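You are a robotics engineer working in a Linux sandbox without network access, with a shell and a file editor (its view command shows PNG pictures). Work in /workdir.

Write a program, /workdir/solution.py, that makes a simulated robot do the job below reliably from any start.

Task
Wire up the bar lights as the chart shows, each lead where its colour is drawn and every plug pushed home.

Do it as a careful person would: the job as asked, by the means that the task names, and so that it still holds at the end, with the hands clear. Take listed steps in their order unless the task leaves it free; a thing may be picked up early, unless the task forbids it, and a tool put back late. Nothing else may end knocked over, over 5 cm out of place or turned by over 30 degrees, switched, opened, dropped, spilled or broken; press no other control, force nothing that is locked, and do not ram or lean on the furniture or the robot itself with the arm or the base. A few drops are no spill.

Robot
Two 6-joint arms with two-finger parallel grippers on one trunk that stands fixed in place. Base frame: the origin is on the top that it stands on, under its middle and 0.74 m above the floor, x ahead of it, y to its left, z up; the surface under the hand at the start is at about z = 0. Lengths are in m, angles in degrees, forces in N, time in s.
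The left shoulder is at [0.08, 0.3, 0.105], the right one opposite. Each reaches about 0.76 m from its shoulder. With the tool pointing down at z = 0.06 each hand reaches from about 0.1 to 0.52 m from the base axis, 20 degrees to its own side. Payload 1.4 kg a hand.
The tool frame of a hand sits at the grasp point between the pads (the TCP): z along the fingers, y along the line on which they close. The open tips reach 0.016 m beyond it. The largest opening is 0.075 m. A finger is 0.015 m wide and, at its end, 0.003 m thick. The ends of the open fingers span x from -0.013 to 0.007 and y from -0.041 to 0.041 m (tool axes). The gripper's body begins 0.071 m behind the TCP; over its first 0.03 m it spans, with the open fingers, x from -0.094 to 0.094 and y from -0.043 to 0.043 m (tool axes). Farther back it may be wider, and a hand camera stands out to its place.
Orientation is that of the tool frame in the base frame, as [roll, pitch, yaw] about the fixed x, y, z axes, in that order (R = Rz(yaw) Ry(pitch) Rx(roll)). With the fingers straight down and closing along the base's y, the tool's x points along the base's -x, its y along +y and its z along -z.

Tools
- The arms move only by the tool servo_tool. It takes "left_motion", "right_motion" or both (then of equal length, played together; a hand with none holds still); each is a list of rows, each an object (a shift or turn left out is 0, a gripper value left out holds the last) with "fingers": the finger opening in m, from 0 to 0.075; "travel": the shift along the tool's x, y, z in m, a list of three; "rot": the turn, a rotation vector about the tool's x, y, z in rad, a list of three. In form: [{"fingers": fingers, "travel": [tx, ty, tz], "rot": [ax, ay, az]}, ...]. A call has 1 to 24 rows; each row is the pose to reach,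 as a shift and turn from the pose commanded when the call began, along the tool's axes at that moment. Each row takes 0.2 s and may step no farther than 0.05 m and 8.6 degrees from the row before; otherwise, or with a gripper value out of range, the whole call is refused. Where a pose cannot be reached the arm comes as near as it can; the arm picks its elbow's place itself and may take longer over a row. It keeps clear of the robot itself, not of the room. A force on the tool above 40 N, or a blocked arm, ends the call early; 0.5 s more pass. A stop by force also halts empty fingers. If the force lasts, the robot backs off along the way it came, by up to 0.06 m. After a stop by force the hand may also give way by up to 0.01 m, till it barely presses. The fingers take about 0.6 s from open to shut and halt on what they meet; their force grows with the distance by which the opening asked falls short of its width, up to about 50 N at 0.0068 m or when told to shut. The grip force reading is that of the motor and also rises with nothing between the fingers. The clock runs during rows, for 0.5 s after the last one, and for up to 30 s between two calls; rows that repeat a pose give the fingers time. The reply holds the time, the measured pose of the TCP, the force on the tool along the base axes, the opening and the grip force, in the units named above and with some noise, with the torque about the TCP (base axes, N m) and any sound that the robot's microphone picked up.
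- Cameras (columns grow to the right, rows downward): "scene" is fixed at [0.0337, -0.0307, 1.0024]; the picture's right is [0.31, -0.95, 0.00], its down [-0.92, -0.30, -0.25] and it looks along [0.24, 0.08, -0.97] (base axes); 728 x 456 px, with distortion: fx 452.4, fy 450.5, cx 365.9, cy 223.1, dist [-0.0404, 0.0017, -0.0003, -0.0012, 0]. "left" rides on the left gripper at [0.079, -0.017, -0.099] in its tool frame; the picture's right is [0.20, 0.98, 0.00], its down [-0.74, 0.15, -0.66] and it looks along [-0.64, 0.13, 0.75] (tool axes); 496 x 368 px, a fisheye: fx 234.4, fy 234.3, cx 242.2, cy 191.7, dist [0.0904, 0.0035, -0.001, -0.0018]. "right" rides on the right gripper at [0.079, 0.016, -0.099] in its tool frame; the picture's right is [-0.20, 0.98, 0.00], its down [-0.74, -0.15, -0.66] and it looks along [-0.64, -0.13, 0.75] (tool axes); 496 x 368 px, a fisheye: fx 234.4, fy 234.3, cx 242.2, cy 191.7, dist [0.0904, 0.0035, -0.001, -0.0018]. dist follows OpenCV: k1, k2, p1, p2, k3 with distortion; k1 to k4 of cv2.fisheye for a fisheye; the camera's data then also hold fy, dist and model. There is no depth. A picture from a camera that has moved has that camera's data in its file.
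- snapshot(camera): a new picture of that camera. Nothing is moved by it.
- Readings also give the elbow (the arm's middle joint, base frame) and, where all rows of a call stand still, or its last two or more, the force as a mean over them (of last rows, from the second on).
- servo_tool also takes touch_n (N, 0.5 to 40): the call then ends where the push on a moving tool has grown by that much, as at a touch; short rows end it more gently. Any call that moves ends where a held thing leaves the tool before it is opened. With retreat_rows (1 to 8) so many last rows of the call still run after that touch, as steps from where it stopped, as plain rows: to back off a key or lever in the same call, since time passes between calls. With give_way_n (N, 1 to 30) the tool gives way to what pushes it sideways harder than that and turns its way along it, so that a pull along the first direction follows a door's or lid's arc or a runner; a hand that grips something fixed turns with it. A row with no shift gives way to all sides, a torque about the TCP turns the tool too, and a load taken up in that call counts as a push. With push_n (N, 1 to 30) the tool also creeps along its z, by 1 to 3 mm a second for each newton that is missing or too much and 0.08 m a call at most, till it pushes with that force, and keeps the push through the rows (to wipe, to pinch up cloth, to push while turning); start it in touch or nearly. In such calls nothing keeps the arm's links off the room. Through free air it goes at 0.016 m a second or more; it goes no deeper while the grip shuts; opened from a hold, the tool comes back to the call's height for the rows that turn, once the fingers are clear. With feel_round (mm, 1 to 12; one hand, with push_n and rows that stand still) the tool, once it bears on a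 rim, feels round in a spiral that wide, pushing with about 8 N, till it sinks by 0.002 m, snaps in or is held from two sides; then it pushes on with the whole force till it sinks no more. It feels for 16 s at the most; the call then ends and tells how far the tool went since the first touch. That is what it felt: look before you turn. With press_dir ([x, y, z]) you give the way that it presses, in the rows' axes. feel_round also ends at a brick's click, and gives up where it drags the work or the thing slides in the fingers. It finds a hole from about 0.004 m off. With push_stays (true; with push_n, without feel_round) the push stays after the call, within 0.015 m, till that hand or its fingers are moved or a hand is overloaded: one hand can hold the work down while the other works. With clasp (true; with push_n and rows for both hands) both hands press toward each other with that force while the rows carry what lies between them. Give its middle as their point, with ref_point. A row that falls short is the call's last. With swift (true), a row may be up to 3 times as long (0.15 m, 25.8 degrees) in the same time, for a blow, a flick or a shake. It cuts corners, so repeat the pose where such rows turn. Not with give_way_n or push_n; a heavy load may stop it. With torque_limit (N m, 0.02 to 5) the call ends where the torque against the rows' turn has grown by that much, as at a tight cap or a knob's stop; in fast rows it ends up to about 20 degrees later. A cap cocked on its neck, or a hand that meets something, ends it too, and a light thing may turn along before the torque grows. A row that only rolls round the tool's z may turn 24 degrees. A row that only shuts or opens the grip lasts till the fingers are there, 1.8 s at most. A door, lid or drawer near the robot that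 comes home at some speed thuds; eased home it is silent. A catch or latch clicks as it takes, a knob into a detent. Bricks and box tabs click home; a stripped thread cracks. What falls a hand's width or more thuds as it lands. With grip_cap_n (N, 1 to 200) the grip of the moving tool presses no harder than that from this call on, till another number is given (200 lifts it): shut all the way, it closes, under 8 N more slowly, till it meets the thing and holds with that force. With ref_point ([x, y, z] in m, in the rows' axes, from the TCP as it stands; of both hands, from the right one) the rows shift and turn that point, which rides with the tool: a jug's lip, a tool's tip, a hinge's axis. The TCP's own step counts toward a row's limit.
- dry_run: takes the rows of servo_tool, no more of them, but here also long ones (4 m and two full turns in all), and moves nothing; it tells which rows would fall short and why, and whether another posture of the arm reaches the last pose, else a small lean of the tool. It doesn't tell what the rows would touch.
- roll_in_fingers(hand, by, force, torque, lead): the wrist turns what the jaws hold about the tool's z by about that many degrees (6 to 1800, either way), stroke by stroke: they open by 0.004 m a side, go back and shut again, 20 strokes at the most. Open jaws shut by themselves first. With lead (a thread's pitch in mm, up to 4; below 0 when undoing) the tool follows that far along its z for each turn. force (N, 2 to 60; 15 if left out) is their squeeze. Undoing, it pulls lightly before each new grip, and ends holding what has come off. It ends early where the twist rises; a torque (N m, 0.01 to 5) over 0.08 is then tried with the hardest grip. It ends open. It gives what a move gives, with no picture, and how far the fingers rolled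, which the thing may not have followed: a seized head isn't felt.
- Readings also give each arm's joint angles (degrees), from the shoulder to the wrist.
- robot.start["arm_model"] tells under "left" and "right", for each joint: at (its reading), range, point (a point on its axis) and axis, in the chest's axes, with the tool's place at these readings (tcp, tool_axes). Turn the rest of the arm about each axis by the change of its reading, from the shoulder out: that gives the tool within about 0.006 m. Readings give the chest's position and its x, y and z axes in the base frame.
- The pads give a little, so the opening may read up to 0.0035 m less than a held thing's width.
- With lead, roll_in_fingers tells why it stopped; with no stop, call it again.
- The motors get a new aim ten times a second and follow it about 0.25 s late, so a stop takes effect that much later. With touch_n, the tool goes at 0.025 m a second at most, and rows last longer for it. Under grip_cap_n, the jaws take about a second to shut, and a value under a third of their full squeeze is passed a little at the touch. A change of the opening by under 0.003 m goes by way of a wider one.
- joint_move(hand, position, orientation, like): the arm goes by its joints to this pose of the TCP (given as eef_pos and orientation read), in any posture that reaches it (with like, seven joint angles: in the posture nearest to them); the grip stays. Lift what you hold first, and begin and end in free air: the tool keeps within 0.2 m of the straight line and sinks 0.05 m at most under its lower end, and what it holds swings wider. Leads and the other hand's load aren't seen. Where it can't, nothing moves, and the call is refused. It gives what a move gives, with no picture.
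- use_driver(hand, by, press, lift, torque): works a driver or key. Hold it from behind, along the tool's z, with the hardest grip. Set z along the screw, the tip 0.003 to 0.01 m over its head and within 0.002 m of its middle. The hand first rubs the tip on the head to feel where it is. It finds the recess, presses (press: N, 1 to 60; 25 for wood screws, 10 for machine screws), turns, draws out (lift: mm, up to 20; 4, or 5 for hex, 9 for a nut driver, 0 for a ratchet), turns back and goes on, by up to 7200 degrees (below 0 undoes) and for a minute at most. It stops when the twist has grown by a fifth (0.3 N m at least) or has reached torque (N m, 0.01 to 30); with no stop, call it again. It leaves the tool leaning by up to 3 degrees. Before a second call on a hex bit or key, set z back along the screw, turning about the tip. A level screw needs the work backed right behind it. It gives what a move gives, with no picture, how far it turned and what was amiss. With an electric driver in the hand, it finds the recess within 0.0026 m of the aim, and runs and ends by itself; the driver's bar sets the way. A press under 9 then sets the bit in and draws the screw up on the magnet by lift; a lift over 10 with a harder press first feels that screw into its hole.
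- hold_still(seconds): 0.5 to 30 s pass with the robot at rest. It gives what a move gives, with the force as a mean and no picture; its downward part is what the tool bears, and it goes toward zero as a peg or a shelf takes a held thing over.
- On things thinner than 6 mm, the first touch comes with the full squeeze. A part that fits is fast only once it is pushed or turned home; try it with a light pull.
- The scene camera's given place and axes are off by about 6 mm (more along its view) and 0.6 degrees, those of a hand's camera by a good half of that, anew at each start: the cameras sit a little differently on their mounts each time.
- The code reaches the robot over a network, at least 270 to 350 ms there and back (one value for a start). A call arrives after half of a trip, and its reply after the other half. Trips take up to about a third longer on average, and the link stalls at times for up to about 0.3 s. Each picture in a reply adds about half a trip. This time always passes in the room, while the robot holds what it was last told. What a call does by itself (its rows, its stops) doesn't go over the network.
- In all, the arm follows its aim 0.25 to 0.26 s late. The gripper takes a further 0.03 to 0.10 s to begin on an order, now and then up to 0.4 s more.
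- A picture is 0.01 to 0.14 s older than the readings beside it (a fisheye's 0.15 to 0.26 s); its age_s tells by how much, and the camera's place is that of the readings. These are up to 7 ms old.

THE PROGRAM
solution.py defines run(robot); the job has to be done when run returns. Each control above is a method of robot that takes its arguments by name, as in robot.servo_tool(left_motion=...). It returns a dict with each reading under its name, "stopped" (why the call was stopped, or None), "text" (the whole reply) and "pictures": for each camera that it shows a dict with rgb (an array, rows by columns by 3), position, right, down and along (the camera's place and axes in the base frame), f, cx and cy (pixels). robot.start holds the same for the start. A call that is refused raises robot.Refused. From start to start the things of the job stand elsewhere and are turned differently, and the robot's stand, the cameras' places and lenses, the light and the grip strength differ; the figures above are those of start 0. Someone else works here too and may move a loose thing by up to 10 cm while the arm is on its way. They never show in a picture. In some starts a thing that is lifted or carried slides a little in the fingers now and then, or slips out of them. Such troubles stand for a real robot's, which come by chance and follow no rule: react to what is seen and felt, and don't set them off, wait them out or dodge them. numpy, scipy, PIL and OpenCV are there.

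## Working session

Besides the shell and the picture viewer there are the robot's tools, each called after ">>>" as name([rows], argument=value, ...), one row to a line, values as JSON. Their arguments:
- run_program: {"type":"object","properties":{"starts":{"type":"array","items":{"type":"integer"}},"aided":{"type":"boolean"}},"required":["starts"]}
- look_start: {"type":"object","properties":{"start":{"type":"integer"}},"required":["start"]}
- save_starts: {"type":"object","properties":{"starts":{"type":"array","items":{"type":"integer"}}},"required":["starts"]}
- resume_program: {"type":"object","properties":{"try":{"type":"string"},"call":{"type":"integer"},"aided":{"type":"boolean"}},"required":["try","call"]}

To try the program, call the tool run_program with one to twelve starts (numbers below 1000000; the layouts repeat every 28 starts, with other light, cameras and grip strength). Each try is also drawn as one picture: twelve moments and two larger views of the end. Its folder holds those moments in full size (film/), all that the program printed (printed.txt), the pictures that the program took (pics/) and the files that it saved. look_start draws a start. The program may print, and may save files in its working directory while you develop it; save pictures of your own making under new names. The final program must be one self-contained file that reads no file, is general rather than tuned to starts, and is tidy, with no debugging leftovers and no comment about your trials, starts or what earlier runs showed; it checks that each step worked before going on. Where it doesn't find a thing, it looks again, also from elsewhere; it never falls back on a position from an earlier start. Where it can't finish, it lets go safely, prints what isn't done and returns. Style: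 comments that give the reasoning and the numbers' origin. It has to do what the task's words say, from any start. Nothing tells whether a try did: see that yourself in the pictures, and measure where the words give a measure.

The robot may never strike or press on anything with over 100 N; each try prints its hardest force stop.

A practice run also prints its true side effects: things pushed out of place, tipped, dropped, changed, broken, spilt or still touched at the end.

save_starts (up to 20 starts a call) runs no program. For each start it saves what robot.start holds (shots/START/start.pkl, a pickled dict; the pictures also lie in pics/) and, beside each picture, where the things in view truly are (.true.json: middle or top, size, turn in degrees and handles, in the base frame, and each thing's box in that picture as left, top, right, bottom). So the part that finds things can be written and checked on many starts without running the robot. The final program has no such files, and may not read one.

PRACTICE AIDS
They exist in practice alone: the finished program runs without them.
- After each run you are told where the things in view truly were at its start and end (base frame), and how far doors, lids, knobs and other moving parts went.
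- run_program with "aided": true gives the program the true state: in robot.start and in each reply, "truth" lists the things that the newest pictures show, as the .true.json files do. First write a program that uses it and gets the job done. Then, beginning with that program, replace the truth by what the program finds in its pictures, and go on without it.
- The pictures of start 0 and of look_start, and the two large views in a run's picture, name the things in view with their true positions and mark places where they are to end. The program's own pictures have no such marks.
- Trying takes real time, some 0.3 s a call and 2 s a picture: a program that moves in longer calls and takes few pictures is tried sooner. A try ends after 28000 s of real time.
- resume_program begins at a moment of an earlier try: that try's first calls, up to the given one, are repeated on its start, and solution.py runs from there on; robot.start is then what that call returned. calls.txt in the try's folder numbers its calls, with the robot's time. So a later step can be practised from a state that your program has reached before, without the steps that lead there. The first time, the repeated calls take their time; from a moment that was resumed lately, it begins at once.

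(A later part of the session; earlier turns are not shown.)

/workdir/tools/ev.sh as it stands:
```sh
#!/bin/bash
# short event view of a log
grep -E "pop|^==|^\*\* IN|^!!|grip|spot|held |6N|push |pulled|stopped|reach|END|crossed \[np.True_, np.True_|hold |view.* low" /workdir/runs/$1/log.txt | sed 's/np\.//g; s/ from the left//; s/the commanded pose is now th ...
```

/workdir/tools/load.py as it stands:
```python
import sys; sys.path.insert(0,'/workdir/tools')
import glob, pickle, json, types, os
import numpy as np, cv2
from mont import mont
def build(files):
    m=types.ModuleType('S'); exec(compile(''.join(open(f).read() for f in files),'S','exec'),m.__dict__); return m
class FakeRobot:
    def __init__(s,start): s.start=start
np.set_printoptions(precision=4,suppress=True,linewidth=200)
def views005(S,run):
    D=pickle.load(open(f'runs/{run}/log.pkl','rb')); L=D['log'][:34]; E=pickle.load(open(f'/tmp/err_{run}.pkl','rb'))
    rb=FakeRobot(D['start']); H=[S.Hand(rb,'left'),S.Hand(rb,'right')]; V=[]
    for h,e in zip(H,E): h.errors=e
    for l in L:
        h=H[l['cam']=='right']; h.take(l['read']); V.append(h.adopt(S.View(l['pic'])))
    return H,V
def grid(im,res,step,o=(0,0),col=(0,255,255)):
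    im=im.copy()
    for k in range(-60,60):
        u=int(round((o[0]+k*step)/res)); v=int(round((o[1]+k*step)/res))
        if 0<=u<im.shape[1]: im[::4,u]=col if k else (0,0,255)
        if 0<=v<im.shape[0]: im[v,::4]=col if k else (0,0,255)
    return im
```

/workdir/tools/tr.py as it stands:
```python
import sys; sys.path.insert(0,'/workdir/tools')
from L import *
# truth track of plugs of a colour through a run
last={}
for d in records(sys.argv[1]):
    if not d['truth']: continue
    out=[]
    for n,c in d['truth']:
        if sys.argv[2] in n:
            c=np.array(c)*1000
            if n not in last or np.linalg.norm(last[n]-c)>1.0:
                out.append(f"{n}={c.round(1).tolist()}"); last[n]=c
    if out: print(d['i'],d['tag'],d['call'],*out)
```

>>> run_program(starts=[2,3,4,5,6,7,8,10,11,12,19,22], aided=true)

```text
start 2: the program ran to its end; ended at 613 s after 339 calls; force stops 0; side effects: none; picture: runs/017_start2/film.png
truly, at the start (base frame, m): red lead middle [0.348, -0.144, 0.002]; red plug middle [0.329, 0.009, 0.007], turned 12.0 degrees; red plug middle [0.375, 0.007, 0.007], turned 162.0 degrees; green lead middle [0.227, 0.227, 0.002]; green plug middle [0.237, 0.072, 0.007], turned 179.0 degrees; green plug middle [0.282, 0.081, 0.007], turned 17.0 degrees; yellow lead middle [0.387, 0.279, 0.002]; yellow plug middle [0.397, 0.152, 0.007], turned 131.0 degrees; yellow plug middle [0.439, 0.134, 0.007], turned 141.0 degrees; blue lead middle [0.222, -0.202, 0.002]; blue plug middle [0.259, -0.053, 0.007], turned 150.0 degrees; blue plug middle [0.301, -0.07, 0.007], turned -16.0 degrees; wiring chart middle [0.69, 0.07, 0.133], turned -90.0 degrees
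truly, at the end (base frame, m): red lead middle [0.296, 0.215, 0.014]; red plug middle [0.435, 0.34, 0.039], turned -81.0 degrees; red plug middle [0.435, 0.108, 0.039], turned 77.0 degrees; green lead middle [0.292, 0.16, 0.014]; green plug middle [0.438, 0.056, 0.04], turned 128.0 degrees; green plug middle [0.438, 0.225, 0.04], turned 102.0 degrees; yellow lead middle [0.317, -0.16, 0.014]; yellow plug middle [0.435, -0.175, 0.039], turned 96.0 degrees; yellow plug middle [0.435, -0.048, 0.039], turned 114.0 degrees; blue lead middle [0.306, -0.149, 0.018]; blue plug middle [0.436, 0.004, 0.04], turned 104.0 degrees; blue plug middle [0.436, -0.3, 0.04], turned 87.0 degrees; rinser star middle [0.28, -0.86, 0.008], turned -78.0 degrees
Trying again: the fingers landed on something.

start 3: the simulator could not run this start; take another

start 4: the simulator could not run this start; take another

start 5: the program ran to its end; ended at 518 s after 293 calls; force stops 0; side effects: none; picture: runs/017_start5/film.png
truly, at the start (base frame, m): red lead middle [0.399, -0.308, 0.002]; red plug middle [0.372, -0.157, 0.007], turned 68.0 degrees; red plug middle [0.418, -0.156, 0.007], turned 142.0 degrees; green lead middle [0.308, 0.191, 0.004]; green plug middle [0.238, 0.053, 0.007], turned -46.0 degrees; green plug middle [0.276, 0.039, 0.007], turned -115.0 degrees; yellow lead middle [0.265, 0.173, 0.003]; yellow plug middle [0.33, 0.035, 0.007], turned -156.0 degrees; yellow plug middle [0.369, 0.058, 0.007], turned 27.0 degrees; blue lead middle [0.313, -0.337, 0.002]; blue plug middle [0.228, -0.208, 0.007], turned -171.0 degrees; blue plug middle [0.27, -0.189, 0.007], turned 40.0 degrees; wiring chart middle [0.677, -0.005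, 0.133], turned -92.0 degrees
truly, at the end (base frame, m): red lead middle [0.31, 0.148, 0.015]; red plug middle [0.435, 0.29, 0.039], turned -77.0 degrees; red plug middle [0.436, 0.057, 0.04], turned 89.0 degrees; green lead middle [0.358, 0.06, 0.019]; green plug middle [0.438, 0.006, 0.04], turned -95.0 degrees; green plug middle [0.438, 0.175, 0.04], turned 106.0 degrees; yellow lead middle [0.34, -0.079, 0.017]; yellow plug middle [0.435, -0.224, 0.04], turned 87.0 degrees; yellow plug middle [0.435, -0.098, 0.039], turned -179.0 degrees; blue lead middle [0.307, -0.198, 0.015]; blue plug middle [0.435, -0.046, 0.039], turned 55.0 degrees; blue plug middle [0.436, -0.35, 0.039], turned 68.0 degrees
Trying again: the plug isn't where it was.

start 6: the simulator could not run this start; take another

start 7: the program ran to its end; ended at 725 s after 413 calls; force stops 0; side effects: none; picture: runs/017_start7/film.png
truly, at the start (base frame, m): red lead middle [0.304, -0.135, 0.002]; red plug middle [0.333, 0.016, 0.007], turned -10.0 degrees; red plug middle [0.377, 0.001, 0.007], turned 148.0 degrees; green lead middle [0.189, 0.305, 0.002]; green plug middle [0.239, 0.157, 0.007], turned -165.0 degrees; green plug middle [0.28, 0.178, 0.007], turned 32.0 degrees; yellow lead middle [0.39, 0.293, 0.002]; yellow plug middle [0.355, 0.152, 0.007], turned 146.0 degrees; yellow plug middle [0.398, 0.136, 0.007], turned 108.0 degrees; blue lead middle [0.191, -0.101, 0.002]; blue plug middle [0.218, 0.051, 0.007], turned 153.0 degrees; blue plug middle [0.262, 0.036, 0.007], turned -12.0 degrees; wiring chart middle [0.68, 0.049, 0.133], turned -92.0 degrees
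truly, at the end (base frame, m): red lead middle [0.312, 0.27, 0.014]; red plug middle [0.435, 0.158, 0.039], turned -58.0 degrees; red plug middle [0.435, 0.39, 0.039], turned -70.0 degrees; green lead middle [0.295, 0.22, 0.016]; green plug middle [0.438, 0.106, 0.04], turned -87.0 degrees; green plug middle [0.438, 0.275, 0.04], turned 112.0 degrees; yellow lead middle [0.313, -0.097, 0.016]; yellow plug middle [0.431, -0.124, 0.041], turned 65.0 degrees; yellow plug middle [0.435, 0.002, 0.039], turned 98.0 degrees; blue lead middle [0.307, -0.1, 0.017]; blue plug middle [0.436, 0.054, 0.04], turned -85.0 degrees; blue plug middle [0.436, -0.25, 0.04], turned -84.0 degrees; rinser star middle [0.28, -0.81, 0.008], turned -78.0 degrees

start 8: the program ran to its end; ended at 615 s after 354 calls; force stops 1, the hardest at 40 N; side effects: none; picture: runs/017_start8/film.png
truly, at the start (base frame, m): red lead middle [0.383, -0.237, 0.002]; red plug middle [0.391, -0.104, 0.007], turned 173.0 degrees; red plug middle [0.435, -0.09, 0.007], turned 38.0 degrees; green lead middle [0.244, 0.227, 0.002]; green plug middle [0.216, 0.074, 0.007], turned 165.0 degrees; green plug middle [0.263, 0.072, 0.007], turned 3.0 degrees; yellow lead middle [0.348, 0.311, 0.002]; yellow plug middle [0.332, 0.158, 0.007], turned 178.0 degrees; yellow plug middle [0.378, 0.16, 0.007], turned 40.0 degrees; blue lead middle [0.164, -0.139, 0.002]; blue plug middle [0.161, 0.014, 0.007], turned 164.0 degrees; blue plug middle [0.207, 0.008, 0.007], turned 0.0 degrees; wiring chart middle [0.672, 0.051, 0.133], turned -85.0 degrees
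truly, at the end (base frame, m): red lead middle [0.329, 0.223, 0.02]; red plug middle [0.436, 0.34, 0.04], turned 83.0 degrees; red plug middle [0.435, 0.108, 0.039], turned 18.0 degrees; green lead middle [0.292, 0.158, 0.016]; green plug middle [0.438, 0.056, 0.04], turned 98.0 degrees; green plug middle [0.438, 0.225, 0.04], turned -98.0 degrees; yellow lead middle [0.387, -0.009, 0.024]; yellow plug middle [0.435, -0.175, 0.039], turned -139.0 degrees; yellow plug middle [0.435, -0.047, 0.04], turned 73.0 degrees; blue lead middle [0.307, -0.149, 0.016]; blue plug middle [0.436, 0.004, 0.04], turned -93.0 degrees; blue plug middle [0.436, -0.3, 0.04], turned 51.0 degrees; rinser star middle [0.28, -0.86, 0.008], turned -78.0 degrees
Trying again: the fingers landed on something.
Trying again: the fingers landed on something.
Trying again: the fingers landed on something.
Trying again: the fingers didn't close on the plug alone.

start 10: the program ran to its end; ended at 924 s after 469 calls; force stops 0; side effects: none; picture: runs/017_start10/film.png
truly, at the start (base frame, m): red lead middle [0.306, -0.213, 0.002]; red plug middle [0.313, -0.059, 0.007], turned 158.0 degrees; red plug middle [0.359, -0.069, 0.007], turned 169.0 degrees; green lead middle [0.225, 0.233, 0.002]; green plug middle [0.175, 0.097, 0.007], turned -179.0 degrees; green plug middle [0.223, 0.067, 0.007], turned -6.0 degrees; yellow lead middle [0.29, 0.205, 0.004]; yellow plug middle [0.351, 0.067, 0.006], turned -149.0 degrees; yellow plug middle [0.394, 0.088, 0.006], turned -149.0 degrees; blue lead middle [0.359, -0.262, 0.004]; blue plug middle [0.241, -0.152, 0.007], turned 16.0 degrees; blue plug middle [0.28, -0.144, 0.007], turned -44.0 degrees; wiring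 chart middle [0.687, -0.045, 0.133], turned -89.0 degrees
truly, at the end (base frame, m): red lead middle [0.296, 0.168, 0.014]; red plug middle [0.435, 0.29, 0.039], turned -80.0 degrees; red plug middle [0.436, 0.058, 0.04], turned 86.0 degrees; green lead middle [0.292, 0.109, 0.015]; green plug middle [0.438, 0.006, 0.04], turned 100.0 degrees; green plug middle [0.438, 0.175, 0.04], turned 101.0 degrees; yellow lead middle [0.324, -0.179, 0.025]; yellow plug middle [0.435, -0.224, 0.04], turned 88.0 degrees; yellow plug middle [0.435, -0.098, 0.039], turned -96.0 degrees; blue lead middle [0.311, -0.085, 0.019]; blue plug middle [0.434, -0.046, 0.041], turned -91.0 degrees; blue plug middle [0.4, -0.096, 0.012], turned 139.0 degrees
Trying again: a plug was pulled out of its socket.
Trying again: the plug isn't where it was.
Trying again: a plug was pulled out of its socket.
Trying again: the fingers didn't close on the plug alone.
Trying again: no hand can get at the plug.
Trying again: no hand can get at the plug.
Trying again: no hand can get at the plug.
Trying again: no hand can get at the plug.
Trying again: no hand can get at the plug.
Trying again: no hand can get at the plug.
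Trying again: no hand can get at the plug.
Trying again: no hand can get at the plug.
Trying again: no hand can get at the plug.
Trying again: no hand can get at the plug.
Trying again: no hand can get at the plug.
Trying again: no hand can get at the plug.
Trying again: no hand can get at the plug.
Trying again: no hand can get at the plug.
Trying again: no hand can get at the plug.
Not done: socket 8 from the left (blue) has no plug pushed home.

start 11: the simulator could not run this start; take another

start 12: the simulator could not run this start; take another

start 19: the simulator could not run this start; take another

start 22: the program ran to its end; ended at 572 s after 320 calls; force stops 0; side effects: none; picture: runs/017_start22/film.png
truly, at the start (base frame, m): red lead middle [0.36, -0.259, 0.002]; red plug middle [0.335, -0.108, 0.007], turned 15.0 degrees; red plug middle [0.381, -0.107, 0.007], turned 164.0 degrees; green lead middle [0.261, 0.152, 0.002]; green plug middle [0.302, 0.002, 0.007], turned -169.0 degrees; green plug middle [0.344, 0.02, 0.007], turned 29.0 degrees; yellow lead middle [0.378, 0.302, 0.002]; yellow plug middle [0.403, 0.179, 0.007], turned 147.0 degrees; yellow plug middle [0.447, 0.163, 0.007], turned -8.0 degrees; blue lead middle [0.26, -0.104, 0.002]; blue plug middle [0.177, 0.025, 0.007], turned -163.0 degrees; blue plug middle [0.218, 0.044, 0.007], turned 31.0 degrees; wiring chart middle [0.688, 0.083, 0.133], turned -91.0 degrees
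truly, at the end (base frame, m): red lead middle [0.371, 0.139, 0.019]; red plug middle [0.435, 0.34, 0.039], turned -84.0 degrees; red plug middle [0.435, 0.108, 0.039], turned 71.0 degrees; green lead middle [0.291, 0.147, 0.014]; green plug middle [0.438, 0.056, 0.039], turned 100.0 degrees; green plug middle [0.437, 0.225, 0.04], turned -97.0 degrees; yellow lead middle [0.325, -0.075, 0.021]; yellow plug middle [0.435, -0.174, 0.041], turned 85.0 degrees; yellow plug middle [0.436, -0.047, 0.04], turned -99.0 degrees; blue lead middle [0.307, -0.148, 0.017]; blue plug middle [0.436, 0.004, 0.04], turned 75.0 degrees; blue plug middle [0.436, -0.3, 0.04], turned 89.0 degrees; rinser star middle [0.28, -0.86, 0.008], turned -78.0 degrees
```

```bash
cd /workdir; ls runs; for s in 3 4 6 11 12 19; do ls runs/017_start$s 2>/dev/null | tr '\n' ' '; tail -2 runs/017_start$s/log.txt 2>/dev/null | cut -c1-200; done; for s in 2 5 7 8 10 22; do tail -1 runs/017_start$s/log.txt; done; free -m; rm -rf runs/*/pics
```

```text
014_start0
015_start0
015_start1
015_start11
015_start14
015_start4
015_start9
016_start0
016_start1
016_start11
016_start19
016_start4
016_start9
017_start10
017_start11
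017_start12
017_start19
017_start2
017_start22
017_start3
017_start4
017_start5
017_start6
017_start7
017_start8
joints.pkl log.pkl log.txt pics printed.txt solution.py start.pkl == socket 1 from the left (red) try 0 plug [0.32  0.056 0.006] 90.849 
  grip right [-0.005, 35.0, 0.0, 0.0, 0.03] 1.03
joints.pkl log.pkl log.txt pics printed.txt solution.py start.pkl     near -0.004 [0.9 2.6 2.7]
    6N [-3.9  0.9  2.2] [-10.4   3.1  -0.7] False
joints.pkl log.pkl log.txt pics printed.txt solution.py start.pkl    loose b(188,-94,116|0.42) b(226,-80,118|0.21) r(314,56,54|0.59) r(298,33,35|0.77) g(206,24,-112|0.77) g(242,12,-101|0.71)
  low     t=216.6 c=133 p=[260.7   3.6  38.5] lag=[ 0.5  0.9 -2.5] F=[ 2.1 -4.1  2.2] gap=0.0205
joints.pkl log.pkl log.txt pics printed.txt solution.py start.pkl   [view 46 l look c=107] [305.1 115.4  79.6]
   loose y(399,328,105|0.21) y(408,299,98|0.08) y(356,434,67|-0.04) b(408,-154,-94|0.12) r(331,1,108|0.58) r(332,62,106|0.65) b(232,52,122|0.66) b(273,76,121|0.66) g(202,173,-109|0.73) g(249,157,-107|
joints.pkl log.pkl log.txt pics printed.txt solution.py start.pkl == socket 3 from the left (red) try 0 plug [0.33  0.004 0.006] 82.896 
  grip right [-0.005, 35.0, 0.0, 0.0, 0.03] 0.1
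joints.pkl log.pkl log.txt pics printed.txt solution.py start.pkl    loose b(151,-12,86|0.51) b(201,-11,85|0.51) y(402,160,-89|0.73) g(322,37,-63|0.70) g(275,29,-57|0.67)
   snag 0 0 0
END real 1442.239 cpu 113.622
END real 1327.742 cpu 89.71
END real 1666.945 cpu 142.127
END real 1475.124 cpu 116.966
END real 1939.995 cpu 245.129
END real 1383.561 cpu 100.34
               total        used        free      shared  buff/cache   available
Mem:            3984         288        3789          13          63        3696
Swap:              0           0           0
```

```bash
cd /workdir; tools/ev.sh 017_start7 135 | grep -v "push 17.*True\|6N\|held True"; grep -n "inspect\|standing" runs/017_start7/log.txt | cut -c1-150 | tail -32; python3 tools/tr.py 017_start7 yellow | tail -12 | cut -c1-150
```

```text
== socket 3 (red) try 0 plug [0.376 0.001 0.006] 70.278 aside
 grip right [-0.005, 35.0, 0.0, 0.0, 0.03] 1.0 v38 | hold [2.7 0. 0. ] 34.769 table -0.134 gap 11.3
 spot [0.331 0.1 0.006] 30.0 46.019 0.23
== socket 6 (yellow) try 0 plug [0.4 0.137 0.006] -102.154 
 grip left [-0.005, 35.0, 12.0, 0.0, 0.03] 0.61 v44 | hold [ 0.2 0. -2.5] 34.763 table 0.199 gap 11.3
** IN socket 6 (yellow)
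== socket 7 (yellow) try 0 plug [0.361 0.113 0.006] -47.009 
 grip left [0.008, 20.0, 0.0, 0.0, 0.021] 1.3 v50 | hold [-12.8 0. -0.6] 19.863 table 0.083 gap 11.4
 grip left [-0.005, 35.0, 0.0, 0.0, 0.03] 0.01 v56 | hold [ 0.438 0. -0.061] 35.053 table 0.45 gap 11.9
 spot [ 0.331 -0.02 0.006] -45.0 -44.788 0.24
 held False [ 0.438 0. -0.061] 35.053
 push 17 [7.4 0. 2.9] [ 2.7 -6.1 1.2] False [ 0.449 0.733 -0.645]
 push 22 [7.3 0.4 1. ] [-8. 8.9 -2.4] False [ 0.495 0.946 -0.778]
 push 17 [ 7.5 -1.6 2.7] [ 0.6 -2.6 1.7] False [ 0.506 0.844 -0.785]
 push 22 [ 7.1 -1.8 0.9] [ 1.9 -4.4 2.1] False [ 0.254 0.818 -0.964]
 push 26 [ 6.1 -2. -2.9] [-3.9 4.7 0.5] False [-0.201 0.653 -0.508]
 pulled [30.2 1.7 8.6] [-2.2 4.9 -0.7]
 grip left [-0.005, 35.0, 0.0, 0.0, 0.03] 0.04 v64 | hold [ 0.534 0. -0.115] 35.3 table 0.276 gap 11.5
 spot [ 0.331 -0.08 0.006] -45.0 -46.094 0.16
 held False [ 0.534 0. -0.115] 35.3
 push 17 [ 5.4 0.6 -2. ] [-3.6 3.9 -1.9] False [ 0.197 0.436 -0.638]
 push 22 [ 2.7 -0.4 -2.4] [-6.1 10.2 -2.7] False [ 0.374 -0.158 0.006]
 push 17 [ 1. -2.4 -2.5] [0.3 0.6 0. ] False [-0.021 -0.308 -0.095]
 push 22 [ 0.7 -2.2 -3.2] [ 3.7 -8. 1.8] False [ 0.106 -0.086 -0.071]
 push 26 [ 0.4 -2.3 -2.6] [-1.7 2.1 -1.9] False [-0.325 -0.451 -0.137]
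 pulled [ 4.9 1.4 -2.1] [2.5 1.7 0.4]
** IN socket 7 (yellow)
== socket 3 (red) try 1 plug [0.343 0.037 0.006] 28.033 
 grip left [-0.005, 35.0, 0.0, 0.0, 0.03] 0.0 v71 | hold [ 0.187 0. -0.009] 34.852 table 0.92 gap 11.3
** IN socket 3 (red)
== socket 1 (red) try 0 plug [0.327 0.258 0.006] 68.777 
 grip left [-0.005, 35.0, 0.0, 0.0, 0.03] 0.0 v77 | hold [ 0.557 0. -0.032] 34.843 table 1.175 gap 11.5
** IN socket 1 (red)
== socket 2 (green) try 0 plug [0.273 0.182 0.006] -59.92 
 grip left [-0.054, 20.0, 0.0, 0.0, 0.021] 2.5 v77 | hold [47.2 0. 15.5] 19.995 table 1.303 gap 1.8
 grip left [-0.005, 35.0, 0.0, 0.0, 0.03] 0.0 v88 | hold [-0.706 0. -0.091] 35.007 table 1.442 gap 11.0
 spot [0.271 0.16 0.006] -60.0 -57.582 0.17
** IN socket 2 (green)
== socket 4 (green) try 0 plug [0.297 0.215 0.006] -23.286 
 grip left [-0.005, 35.0, 0.0, 0.0, 0.021] 0.28 v94 | hold [2.1 0. 0. ] 34.841 table 1.01 gap 11.7
 push 17 [10.5 0.8 1.6] [ 0.9 -4.3 2.9] False [ 0.6 1.7 -0.7]
 push 22 [10.5 -0.3 2.6] [ 0.9 -3.4 1.1] False [ 0.5 1.9 -0.5]
 push 17 [11. -3.1 6.1] [-0.3 -1.8 1.8] False [ 0.3 2.2 -0.7]
 push 22 [10.3 -3.8 6.5] [ 0.1 -3.6 1.3] False [ 0.6 2.3 -0.8]
 ** call 329 585.4 ['stopped: stopped in row 10 (left hand): the arm was blocked; ']
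 push 26 [25.9 -8.9 12.8] [-0.7 -1.1 1.1] False [ 1.4 6. -1.1]
 pulled [ 10.9 -10.4 20. ] [ 0.5 -3.7 -0.9]
** IN socket 4 (green)
== socket 8 (blue) try 0 plug [0.262 0.032 0.006] 69.999 
 grip right [-0.005, 35.0, 0.0, 0.0, 0.03] 0.02 v101 | hold [-0.934 0. -0.123] 35.418 table 0.335 gap 11.4
** IN socket 8 (blue)
== socket 5 (blue) try 0 plug [0.215 0.049 0.006] 62.666 
 grip right [-0.005, 35.0, 0.0, 0.0, 0.03] 0.02 v107 | hold [-0.351 0. -0.075] 35.228 table 0.596 gap 11.2
** IN socket 5 (blue)
== inspect
END real 1666.945 cpu 142.127
103:   standing out yellow 0.94 0.276 [-0.276  0.277 -0.004] 0.5
231:   standing out yellow 0.54 1.096 [1.9 2.3 0. ] 0.267
270:   standing out red 0.92 2.354 [ 0.646 -0.043  0.015] 0.767
310:   standing out red 0.87 1.816 [0.184 1.236 0.017] 0.9
375:   standing out green 0.9 -0.571 [-0.429  0.702 -0.004] 0.867
439:   standing out green 0.82 -0.908 [0.908 0.154 0.019] 0.367
478:   standing out blue 0.93 1.62 [ 0.38  -0.37   0.012] 0.767
518:   standing out blue 0.81 -1.201 [1.201 1.094 0.018] 0.467
520:== inspect
523:   standing out red 0.74 1.465 [-1.5 -2.  -0.1] 0.8
524:   inspect socket 1 from the left (red) 0.001 False
527:   standing out green 0.89 -0.621 [-0.379  0.505  0.003] 0.867
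528:   inspect socket 2 from the left (green) -0.001 False
531:   standing out red 0.86 1.889 [0.111 0.364 0.007] 0.767
532:   inspect socket 3 from the left (red) 0.002 False
533:   standing out green 0.83 0.027 [-0.027  0.091 -0.001] 0.433
534:   inspect socket 4 from the left (green) 0.0 False
537:   standing out blue 0.8 0.235 [-1.235 -0.106 -0.016] 0.433
538:   inspect socket 5 from the left (blue) 0.0 False
539:   standing out yellow 0.88 1.903 [ 0.097 -0.337  0.005] 0.633
540:   inspect socket 6 from the left (yellow) 0.002 False
543:   standing out yellow 0.52 3.236 [0.8 1.5 0. ] 0.4
544:   inspect socket 7 from the left (yellow) 0.003 False
547:   standing out blue 0.95 0.438 [0.562 0.424 0.009] 0.833
548:   inspect socket 8 from the left (blue) 0.0 False
105 look 374 yellow plug=[431.0, -124.0, 41.0] yellow plug=[435.0, 2.0, 39.0]
106 look 376 yellow plug=[431.0, -124.0, 41.0] yellow plug=[435.0, 2.0, 39.0]
107 low 378 yellow plug=[431.0, -124.0, 41.0] yellow plug=[435.0, 2.0, 39.0]
108 look 382 yellow plug=[431.0, -124.0, 41.0] yellow plug=[435.0, 2.0, 39.0]
109 look 384 yellow plug=[431.0, -124.0, 41.0] yellow plug=[435.0, 2.0, 39.0]
110 look 397 yellow plug=[431.0, -124.0, 41.0] yellow plug=[435.0, 2.0, 39.0]
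111 look 400 yellow plug=[431.0, -124.0, 41.0] yellow plug=[435.0, 2.0, 39.0]
112 look 402 yellow plug=[431.0, -124.0, 41.0] yellow plug=[435.0, 2.0, 39.0]
113 look 404 yellow plug=[431.0, -124.0, 41.0] yellow plug=[435.0, 2.0, 39.0]
114 look 406 yellow plug=[431.0, -124.0, 41.0] yellow plug=[435.0, 2.0, 39.0]
115 look 409 yellow plug=[431.0, -124.0, 41.0] yellow plug=[435.0, 2.0, 39.0]
116 look 411 yellow plug=[431.0, -124.0, 41.0] yellow plug=[435.0, 2.0, 39.0]
```

```bash
cd /workdir; sed -n '132,160p;198,232p' runs/017_start7/log.txt | grep -v loose | cut -c1-130; echo; sed -n '400,440p' runs/017_start7/log.txt | grep -v loose | cut -c1-150; python3 tools/L.py 017_start7 z 57 58 59 60 65 66 67 68 95 96 97 98; cp v/a.png v/b.png
```

```text
  grip left [-0.005, 35.0, 0.0, 0.0, 0.021] 0.16
  [view 54 l look c=140] [345.4 -17.8 116.2]
  grip left [-0.005, 35.0, 0.0, 0.0, 0.03] 0.14
  [view 55 l look c=142] [325.6  -7.2  77.1]
  grip left [-0.005, 35.0, 0.0, 0.0, 0.03] 0.01
  low     t=251.8 c=143 p=[323.4  -7.8  36.1] lag=[-0.7 -1.  -1.8] F=[-1.3  1.6  0.8] gap=0.0299
  [view 56 l low c=144] [323.7  -7.1  35.6]
   low fit [-1.6  3.2] -0.93 0.633
  down    t=254.7 c=145 p=[322.2  -8.1  17.7] lag=[ -4.7   6.  -10.9] F=[ 1.  -0.6  4. ] gap=0.0299
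   tip [325.  -11.2   1.1] off [-1.6 -0.6  0.4]
  shut    t=256.1 c=146 p=[321.2  -9.2  17.2] lag=[ -3.8   7.1 -10.3] F=[0.  0.1 1.7] gap=0.0119
   hold [ 0.438  0.    -0.061] 35.053 table 0.45 gap 11.9
   crossed [np.False_, np.False_] 0
  lifted  t=258.1 c=147 p=[320.1  -8.1  73.6] lag=[ 1.1 -1.2  3.7] F=[ 0.2 -0.2 -0.9] gap=0.0119
  [view 57 l look c=148] [321.2  -7.8  74. ]
   snag 0 0 0
  [view 58 l look c=150] [387.6 -82.8  79.7]
   rim -0.8 0.7300523
   rim 6.0 0.32227784
   ring [ 0.    -0.662 -0.001]
  [view 59 l look c=152] [386.8 -49.2  77. ]
   rim -1.0 0.74016404
   rim 6.0 0.31505647
   held False [ 0.438  0.    -0.061] 35.053
   crossed [np.False_, np.False_] 0
  lifted  t=331.2 c=185 p=[351.8 -65.4  72.2] lag=[-0.6  0.6  4.9] F=[ 0.1 -0.1 -3.9] gap=0.0115
  [view 65 l look c=186] [353.  -65.   71.7]
   snag 0 0 0
  [view 66 l look c=188] [389.8 -83.1  80.3]
   rim -1.6 0.6858284
   rim 6.0 0.58050203
   ring [ 0.    -0.6    0.083]
  [view 67 l look c=190] [388.7 -49.8  76.6]
   rim -1.8 0.70259655
   rim 6.0 0.66539407
   held False [ 0.534  0.    -0.115] 35.3
    near 0.016 [16.  -2.1  0.9]
    near 0.011 [11.7 -0.4  0.6]
    near 0.006 [ 6.2  0.9 -1.5]
    near 0.003 [ 3.1 -0.8 -0.9]
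    near 0.001 [ 0.89   0.732 -0.905]
    near -0.004 [-4.2  0.6 -0.6]
    near -0.008 [-4.5  0.7 -0.2]
    6N [-7.3 -0.8 -0.7] [-4.7 -4.7  1.8] False
    push 17 [ 5.4  0.6 -2. ] [-3.6  3.9 -1.9] False [ 0.197  0.436 -0.638]
    push 22 [ 2.7 -0.4 -2.4] [-6.1 10.2 -2.7] False [ 0.374 -0.158  0.006]
    circled [-9.3 -2.3 -2.5] [-4.1  5.7 -0.8]
    6N [-11.6  -3.7  -3.1] [-9.8  6.2 -0.4] False
    push 17 [ 1.  -2.4 -2.5] [0.3 0.6 0. ] False [-0.021 -0.308 -0.095]
    push 22 [ 0.7 -2.2 -3.2] [ 3.7 -8.   1.8] False [ 0.106 -0.086 -0.071]
    push 26 [ 0.4 -2.3 -2.6] [-1.7  2.1 -1.9] False [-0.325 -0.451 -0.137]
    pulled [ 4.9  1.4 -2.1] [2.5 1.7 0.4]
  [view 68 l look c=211] [ 416.9 -115.4  107.1]
   standing out yellow 0.54 1.096 [1.9 2.3 0. ] 0.267
** IN socket 7 from the left (yellow)

   rim 0.3 0.76598024
   ring [ 0.    -0.243  0.515]
   held True [ 3.6 -0.   0.7] 33.492
    near 0.016 [18.2 -1.4  1. ]
    near 0.011 [12.7 -0.3  0.1]
    near 0.006 [ 6.1 -0.2  0.6]
    near 0.003 [2.6 0.8 0.4]
    near 0.001 [ 1.238 -0.635  0.242]
    near -0.004 [-3.1  0.5  0.2]
    near -0.008 [-3.5  1.   1.9]
    6N [-5.6 -0.5  0.9] [-10.3   0.6   0.8] False
    push 17 [10.5  0.8  1.6] [ 0.9 -4.3  2.9] False [ 0.6  1.7 -0.7]
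    push 22 [10.5 -0.3  2.6] [ 0.9 -3.4  1.1] False [ 0.5  1.9 -0.5]
    circled [-3.  -1.7  6.6] [-2.   0.6 -0.7]
    6N [-5.3 -3.6  3.9] [-5.6 -0.4  1.4] False
    push 17 [11.  -3.1  6.1] [-0.3 -1.8  1.8] False [ 0.3  2.2 -0.7]
    push 22 [10.3 -3.8  6.5] [ 0.1 -3.6  1.3] False [ 0.6  2.3 -0.8]
      ** call 329 585.4 ['stopped: stopped in row 10 (left hand): the arm was blocked; the commanded pose is now the measured one']
    push 26 [25.9 -8.9 12.8] [-0.7 -1.1  1.1] False [ 1.4  6.  -1.1]
    pulled [ 10.9 -10.4  20. ] [ 0.5 -3.7 -0.9]
      ** resync left
  [view 97 l look c=334] [382.  144.7  75.8]
   rim -0.5 0.72546214
   rim -0.4 0.7802191
   ring [0.  1.8 1.1]
   held True [2.8 0.  0.5] 33.461
    near 0.016 [20.6 -3.2  2.5]
    near 0.011 [13.9 -1.2  2. ]
    near 0.006 [ 5.   0.9 -1.1]
    near 0.003 [ 2.9  0.4 -1.3]
    near 0.001 [ 1.362 -0.808  0.12 ]
    near -0.004 [-2.6 -0.4  0.4]
    near -0.008 [-3.2 -1.1  0.1]
    6N [-12.1  -1.4  -1.8] [-12.3   5.1  -1.6] False
      ** call 343 606.9 ['heard: snap']
    push 17 [-1.5  0.6 -0.9] [-0.9  0.1 -1.2] True [-0.049 -0.57  -0.015]
  [view 98 l look c=347] [418.3 107.1 108.5]
   standing out green 0.82 -0.908 [0.908 0.154 0.019] 0.367
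** IN socket 4 from the left (green)
```

View /workdir/v/b.png

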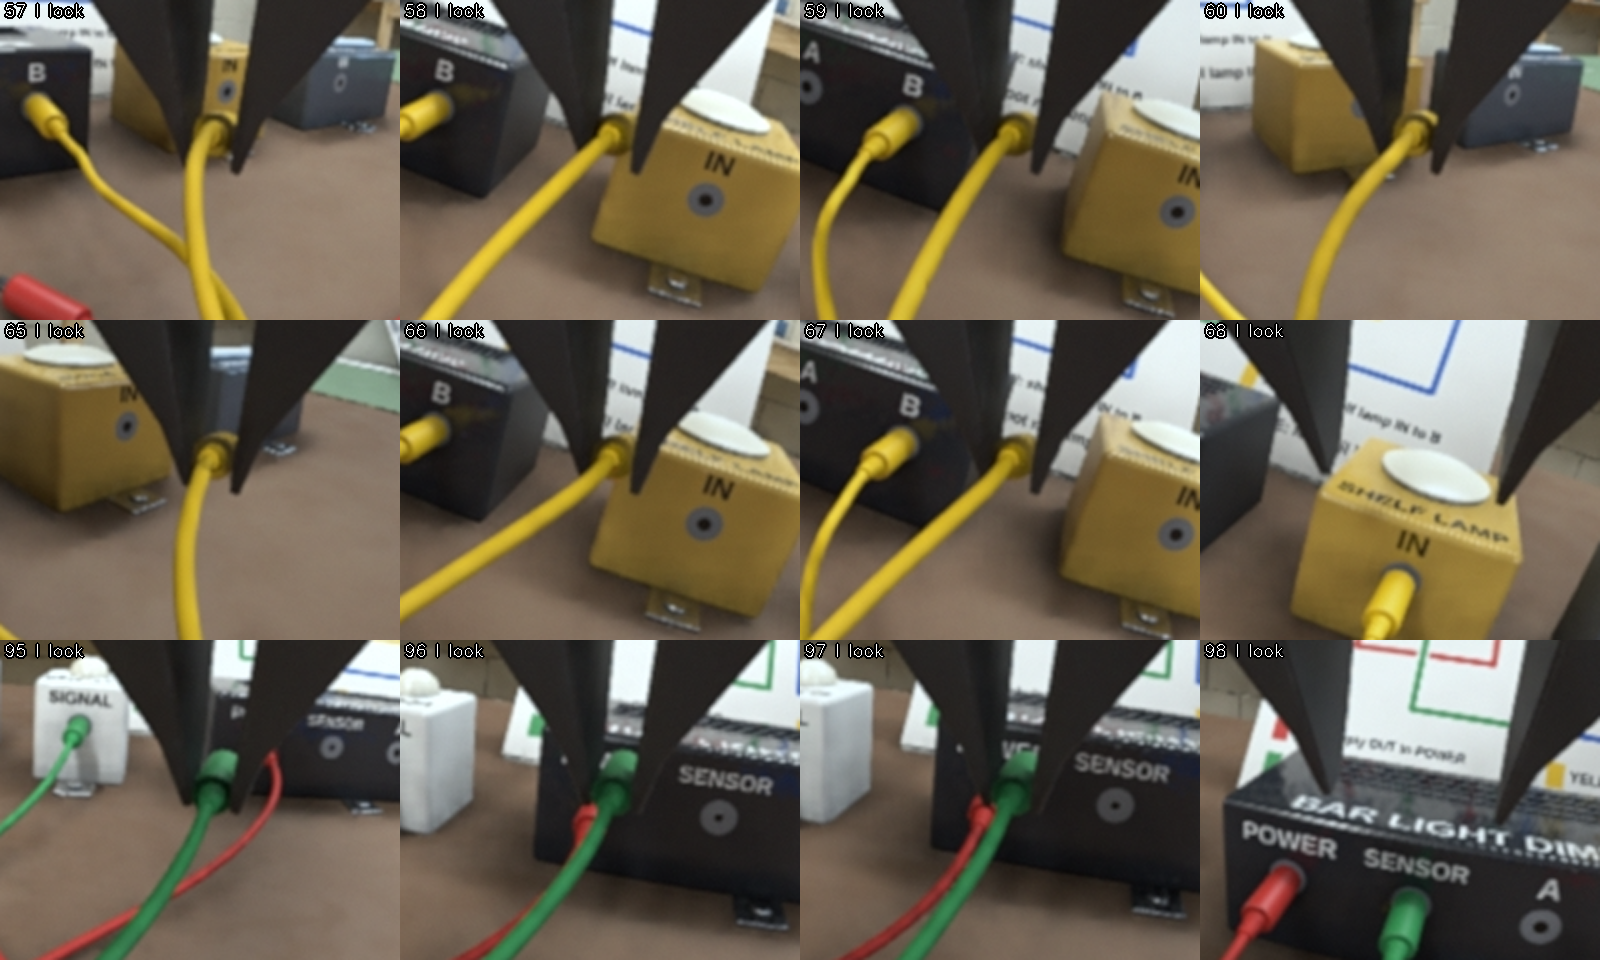

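```bash
cd /workdir; python3 tools/L.py 017_start7 f 46 47 48 49 51 52 53 54 55 56 61 62; cp v/a.png v/b.png; python3 tools/tr.py 017_start7 yellow | awk '$1>38 && $1<66' | cut -c1-150
```

```text
39 look 87 yellow plug=[355.0, 152.0, 7.0] yellow plug=[398.0, 136.0, 7.0]
40 look 89 yellow plug=[355.0, 152.0, 7.0] yellow plug=[398.0, 136.0, 7.0]
41 look 94 yellow plug=[355.0, 152.0, 7.0] yellow plug=[398.0, 136.0, 7.0]
42 look 97 yellow plug=[355.0, 152.0, 7.0] yellow plug=[398.0, 136.0, 7.0]
43 look 99 yellow plug=[355.0, 152.0, 7.0] yellow plug=[398.0, 136.0, 7.0]
44 low 101 yellow plug=[355.0, 152.0, 7.0] yellow plug=[398.0, 136.0, 7.0]
45 look 106 yellow plug=[355.0, 152.0, 7.0] yellow plug=[383.0, 141.0, 62.0]
46 look 108 yellow plug=[362.0, 113.0, 7.0] yellow plug=[401.0, 45.0, 71.0]
47 look 121 yellow plug=[360.0, 111.0, 7.0] yellow plug=[436.0, 2.0, 39.0]
48 look 123 yellow plug=[360.0, 111.0, 7.0] yellow plug=[436.0, 2.0, 39.0]
49 look 125 yellow plug=[360.0, 111.0, 7.0] yellow plug=[436.0, 2.0, 39.0]
50 low 127 yellow plug=[360.0, 111.0, 7.0] yellow plug=[436.0, 2.0, 39.0]
51 look 131 yellow plug=[361.0, 112.0, 63.0] yellow plug=[436.0, 2.0, 39.0]
52 look 133 yellow plug=[330.0, -36.0, 66.0] yellow plug=[436.0, 2.0, 39.0]
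53 look 138 yellow plug=[332.0, -19.0, 10.0] yellow plug=[436.0, 2.0, 39.0]
54 look 140 yellow plug=[332.0, -19.0, 10.0] yellow plug=[436.0, 2.0, 39.0]
55 look 142 yellow plug=[332.0, -19.0, 10.0] yellow plug=[436.0, 2.0, 39.0]
56 low 144 yellow plug=[332.0, -18.0, 10.0] yellow plug=[436.0, 2.0, 39.0]
57 look 148 yellow plug=[330.0, -18.0, 66.0] yellow plug=[435.0, 2.0, 39.0]
58 look 150 yellow plug=[402.0, -83.0, 73.0] yellow plug=[435.0, 2.0, 39.0]
59 look 152 yellow plug=[400.0, -51.0, 70.0] yellow plug=[435.0, 2.0, 39.0]
60 look 171 yellow plug=[333.0, -78.0, 68.0] yellow plug=[435.0, 2.0, 39.0]
61 look 176 yellow plug=[357.0, -75.0, 10.0] yellow plug=[435.0, 2.0, 39.0]
62 look 178 yellow plug=[357.0, -75.0, 10.0] yellow plug=[435.0, 2.0, 39.0]
63 look 180 yellow plug=[357.0, -75.0, 10.0] yellow plug=[435.0, 2.0, 39.0]
64 low 182 yellow plug=[357.0, -75.0, 10.0] yellow plug=[435.0, 2.0, 39.0]
65 look 186 yellow plug=[357.0, -75.0, 64.0] yellow plug=[435.0, 2.0, 39.0]
```

View /workdir/v/b.png

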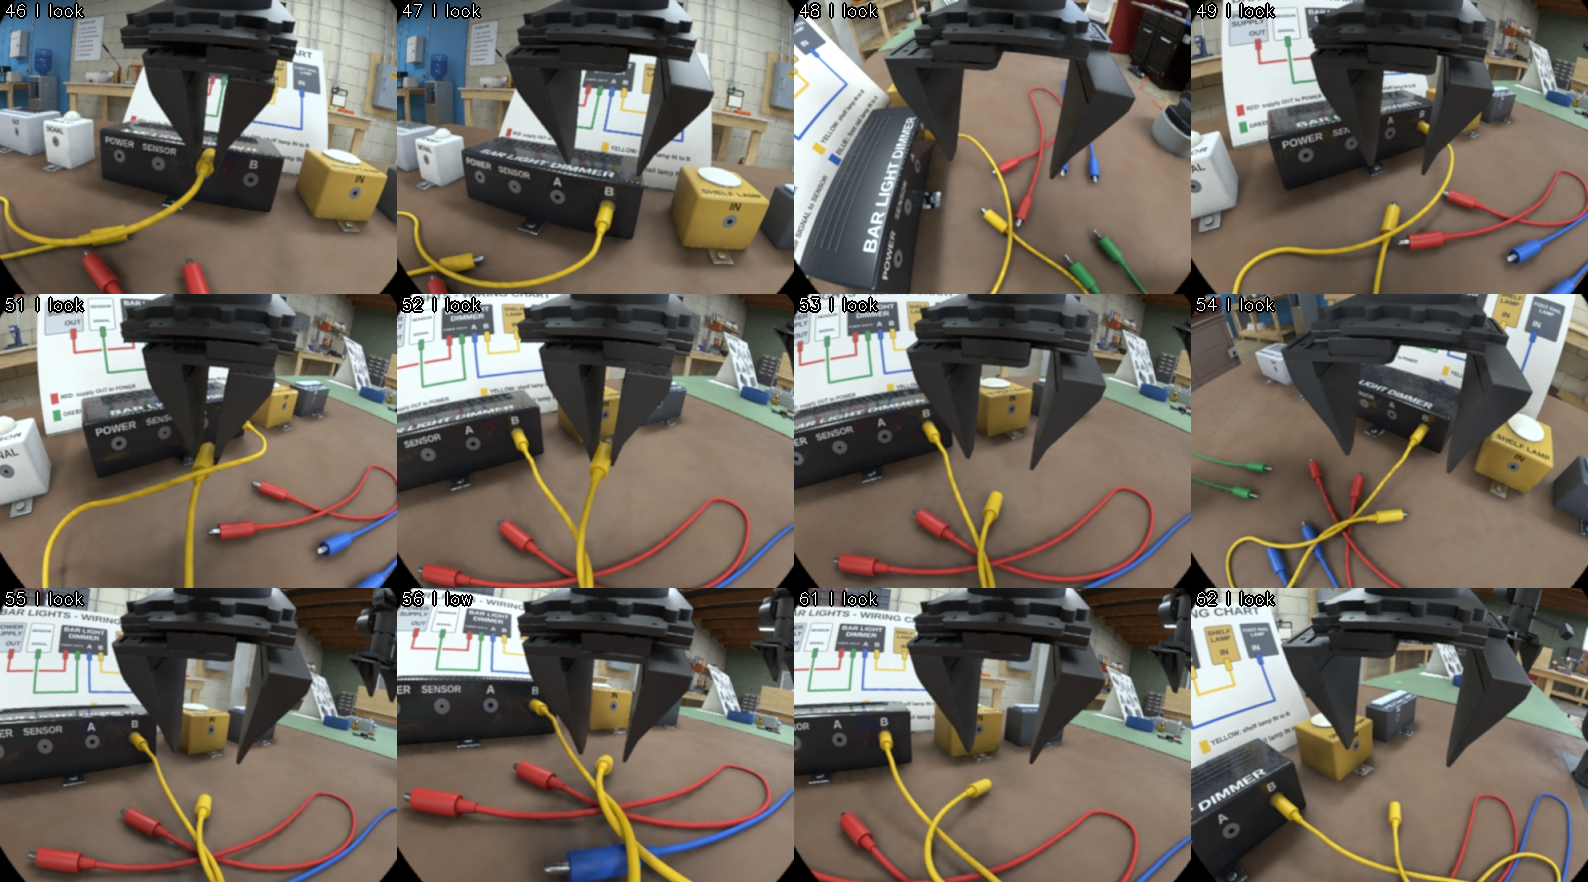

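```bash
cd /workdir; tools/ev.sh 017_start10 135 | grep -v "push 17.*True\|6N\|held True" | head -64; echo; tools/ev.sh 017_start8 135 | grep -v "push 17.*True\|6N\|held True" | head -24; grep -B12 -A3 "force" runs/017_start8/log.txt | grep -v loose| cut -c1-170
```

```text
== socket 6 (yellow) try 0 plug [0.394 0.088 0.006] -58.103 
 grip left [-0.005, 35.0, 0.0, 0.0, 0.03] 0.0 v20 | hold [ 1.7 0. -0. ] 34.894 table -0.741 gap 11.5
** IN socket 6 (yellow)
== socket 7 (yellow) try 0 plug [0.379 0.014 0.006] 31.047 
 grip left [-0.005, 35.0, 0.0, 0.0, 0.03] 0.0 v26 | hold [ 0.484 0. -0.032] 34.815 table -0.468 gap 11.3
** IN socket 7 (yellow)
== socket 3 (red) try 0 plug [ 0.359 -0.069 0.006] 82.661 
 grip right [-0.005, 35.0, -12.0, 0.0, 0.03] 0.09 v32 | hold [ 1.5 0. -2.3] 34.777 table -1.146 gap 11.1
 held False [ 1.5 0. -2.3] 34.777
** IN socket 3 (red)
== socket 1 (red) try 0 plug [ 0.313 -0.056 0.006] 78.007 
 grip right [-0.005, 35.0, 0.0, 0.0, 0.03] 1.0 v40 | hold [ 0.252 0. -0.098] 35.111 table -0.966 gap 11.1
 grip left [-0.005, 35.0, 0.0, 0.0, 0.03] 0.02 v46 | hold [ 0.975 0. -0.012] 34.825 table 0.559 gap 10.9
 spot [ 0.31 -0.04 0.006] 0.0 25.772 0.25
** IN socket 1 (red)
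== socket 8 (blue) try 0 plug [ 0.272 -0.139 0.006] 132.652 
 grip right [-0.005, 35.0, 0.0, 0.0, 0.03] 3.0 v52 | hold [-0.633 0. -0.549] 35.112 table 3.326 gap 11.5
 ** call 177 311.3 ['heard: pop']
!! SETBACK a plug was pulled out of its socket
== socket 6 (yellow) try 1 plug [ 0.402 -0.196 0.006] 45.509 
 grip right [0.008, 6.0, -12.0, 0.0, 0.03] 1.27 v61 | hold [-13.7 0. -3.9] 5.758 table -1.602 gap 11.7
 grip right [-0.005, 35.0, 0.0, 0.0, 0.03] 0.0 v67 | hold [ 1.473 0. -0.058] 34.991 table -1.175 gap 11.7
 spot [ 0.33 -0.18 0.006] 45.0 44.696 0.17
** IN socket 6 (yellow)
== socket 5 (blue) try 0 plug [ 0.409 -0.392 0.006] -21.144 
!! SETBACK the plug isn't where it was
== socket 2 (green) try 0 plug [0.252 0.116 0.006] -95.559 
 grip left [-0.005, 35.0, 0.0, 0.0, 0.021] 0.15 v75 | hold [ 0.04 0. -0.061] 34.948 table 1.214 gap 11.4
 crossed [True_, True_] 1
** IN socket 2 (green)
== socket 4 (green) try 0 plug [0.172 0.095 0.006] -96.419 
 grip left [-0.005, 35.0, 0.0, 0.0, 0.03] 0.0 v81 | hold [-0.169 0. -0.116] 35.236 table 1.693 gap 11.4
** IN socket 4 (green)
== socket 8 (blue) try 1 plug [ 0.238 -0.154 0.006] 134.761 
 grip right [-0.005, 35.0, 0.0, 0.0, 0.03] 0.0 v87 | hold [ 0.17 0. -0.017] 34.822 table 0.475 gap 11.3
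** IN socket 8 (blue)
== socket 5 (blue) try 1 plug [ 0.363 -0.332 0.006] 178.931 
 grip right [-0.008, 35.0, 0.0, 0.0, 0.03] 0.15 v93 | hold [4.6 0. 0.1] 34.681 table -1.46 gap 11.5
 ** call 327 575.6 ['heard: pop']
!! SETBACK a plug was pulled out of its socket
== socket 5 (blue) try 2 plug [ 0.424 -0.176 0.006] -48.542 
 grip right [-0.038, 35.0, 0.0, 0.0, 0.03] 1.77 v93 | hold [34. 0. 0.2] 34.598 table -0.649 gap 3.4
 grip right [-0.005, 35.0, 0.0, 0.0, 0.03] 0.0 v112 | hold [1.067 0. 0.031] 34.825 table -0.614 gap 11.1
 spot [ 0.33 -0.16 0.006] -45.0 -53.536 0.23
!! snagged yellow
 grip right [-0.005, 35.0, 0.0, 0.0, 0.03] 0.0 v118 | hold [0.309 0. 0.023] 34.857 table -0.547 gap 11.4
 spot [ 0.33 -0.08 0.006] -30.0 -28.364 0.16
 held False [0.309 0. 0.023] 34.857
** IN socket 5 (blue)
== socket 8 (blue) try 2 plug [ 0.406 -0.098 0.006] 79.956 
!! SETBACK the fingers didn't close on the plug alone
== socket 8 (blue) try 3 plug [ 0.404 -0.105 0.006] 81.063 
!! SETBACK no hand can get at the plug
== socket 8 (blue) try 4 plug [ 0.399 -0.096 0.006] 60.492 
!! SETBACK no hand can get at the plug
== socket 8 (blue) try 5 plug [ 0.399 -0.096 0.006] 60.242 
!! SETBACK no hand can get at the plug
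== socket 8 (blue) try 6 plug [ 0.399 -0.096 0.006] 60.254 
!! SETBACK no hand can get at the plug
== socket 8 (blue) try 7 plug [ 0.399 -0.096 0.006] 60.19 
!! SETBACK no hand can get at the plug
== socket 8 (blue) try 8 plug [ 0.399 -0.096 0.006] 59.882 
!! SETBACK no hand can get at the plug
== socket 8 (blue) try 9 plug [ 0.399 -0.096 0.006] 60.058 

== socket 3 (red) try 0 plug [ 0.432 -0.09 0.006] 107.237 
 grip right [-0.008, 6.0, -24.0, 0.0, 0.021] 1.71 v21 | hold [0.733 0. 1.312] 6.196 table -1.702 gap 11.7
 grip right [-0.005, 35.0, 0.0, 0.0, 0.03] 0.0 v27 | hold [ 0.285 0. -0.078] 34.96 table 0.726 gap 11.2
 spot [ 0.329 -0.04 0.006] 105.0 105.651 0.27
** IN socket 3 (red)
== socket 1 (red) try 0 plug [ 0.42 -0.086 0.006] 1.609 
 grip left [-0.005, 35.0, 0.0, 0.0, 0.03] 0.04 v33 | hold [-0.206 0. -0.057] 35.147 table -1.731 gap 11.6
 held False [-0.206 0. -0.057] 35.147
** IN socket 1 (red)
== socket 6 (yellow) try 0 plug [0.377 0.159 0.006] -86.038 
 grip left [-0.038, 20.0, 0.0, 0.0, 0.021] 1.89 v33 | hold [30.6 0. 11.1] 19.874 table -0.305 gap 1.9
 grip left [-0.005, 35.0, 0.0, 0.0, 0.03] 0.0 v46 | hold [ 0.366 0. -0.079] 35.018 table 0.29 gap 11.5
 spot [0.329 0.08 0.006] -90.0 -89.024 0.23
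 held False [ 0.366 0. -0.079] 35.018
** IN socket 6 (yellow)
== socket 7 (yellow) try 0 plug [0.338 0.151 0.006] -58.199 
!! SETBACK the fingers landed on something
== socket 7 (yellow) try 1 plug [0.278 0.077 0.006] -77.984 
!! SETBACK the fingers landed on something
== socket 7 (yellow) try 2 plug [0.278 0.077 0.006] -78.26 
!! SETBACK the fingers landed on something
== socket 7 (yellow) try 3 plug [0.282 0.075 0.006] -78.998 
!! SETBACK the fingers didn't close on the plug alone
 ** call 201 346.9 ["left hand out of reach, approached as far as the arm can: row 1 (row 1: the arm can't take that pose from this pos
== socket 7 from the left (yellow) try 4 plug [0.293 0.069 0.006] -77.023 
  grip left [-0.005, 35.0, 0.0, 0.0, 0.03] 3.0
      ** resync left
  [view 69 l look c=206] [294.5  59.3 114.6]
  grip left [-0.005, 35.0, 0.0, 0.0, 0.03] 3.0
  [view 70 l look c=208] [288.2  85.5  74.6]
  grip left [-0.005, 35.0, 0.0, 0.0, 0.03] 3.0
  low     t=361.5 c=209 p=[288.7  83.6  36.2] lag=[ 0.2  1.1 -3.1] F=[ 1.  -1.   1.8] gap=0.0298
  [view 71 l low c=210] [288.5  85.5  34.7]
   low fit [ 0.216 -0.2  ] 0.66 0.9
      ** call 211 364.6 ['stopped: stopped in row 5 (left hand): the force on the tool passed its limit at 40 N (the readings are from after the stop); the commanded pose
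  down    t=364.6 c=211 p=[293.8  85.7  18.6] lag=[0. 0. 0.] F=[-1.1 -0.3  0. ] gap=0.0298
   tip [295.1  81.7   1.9] off [5.1 0.9 1.2]
  shut    t=366.0 c=212 p=[293.7  85.9  18.5] lag=[ 0.1 -0.1  0.1] F=[ 0.  -0.4  0.5] gap=0.0111
```

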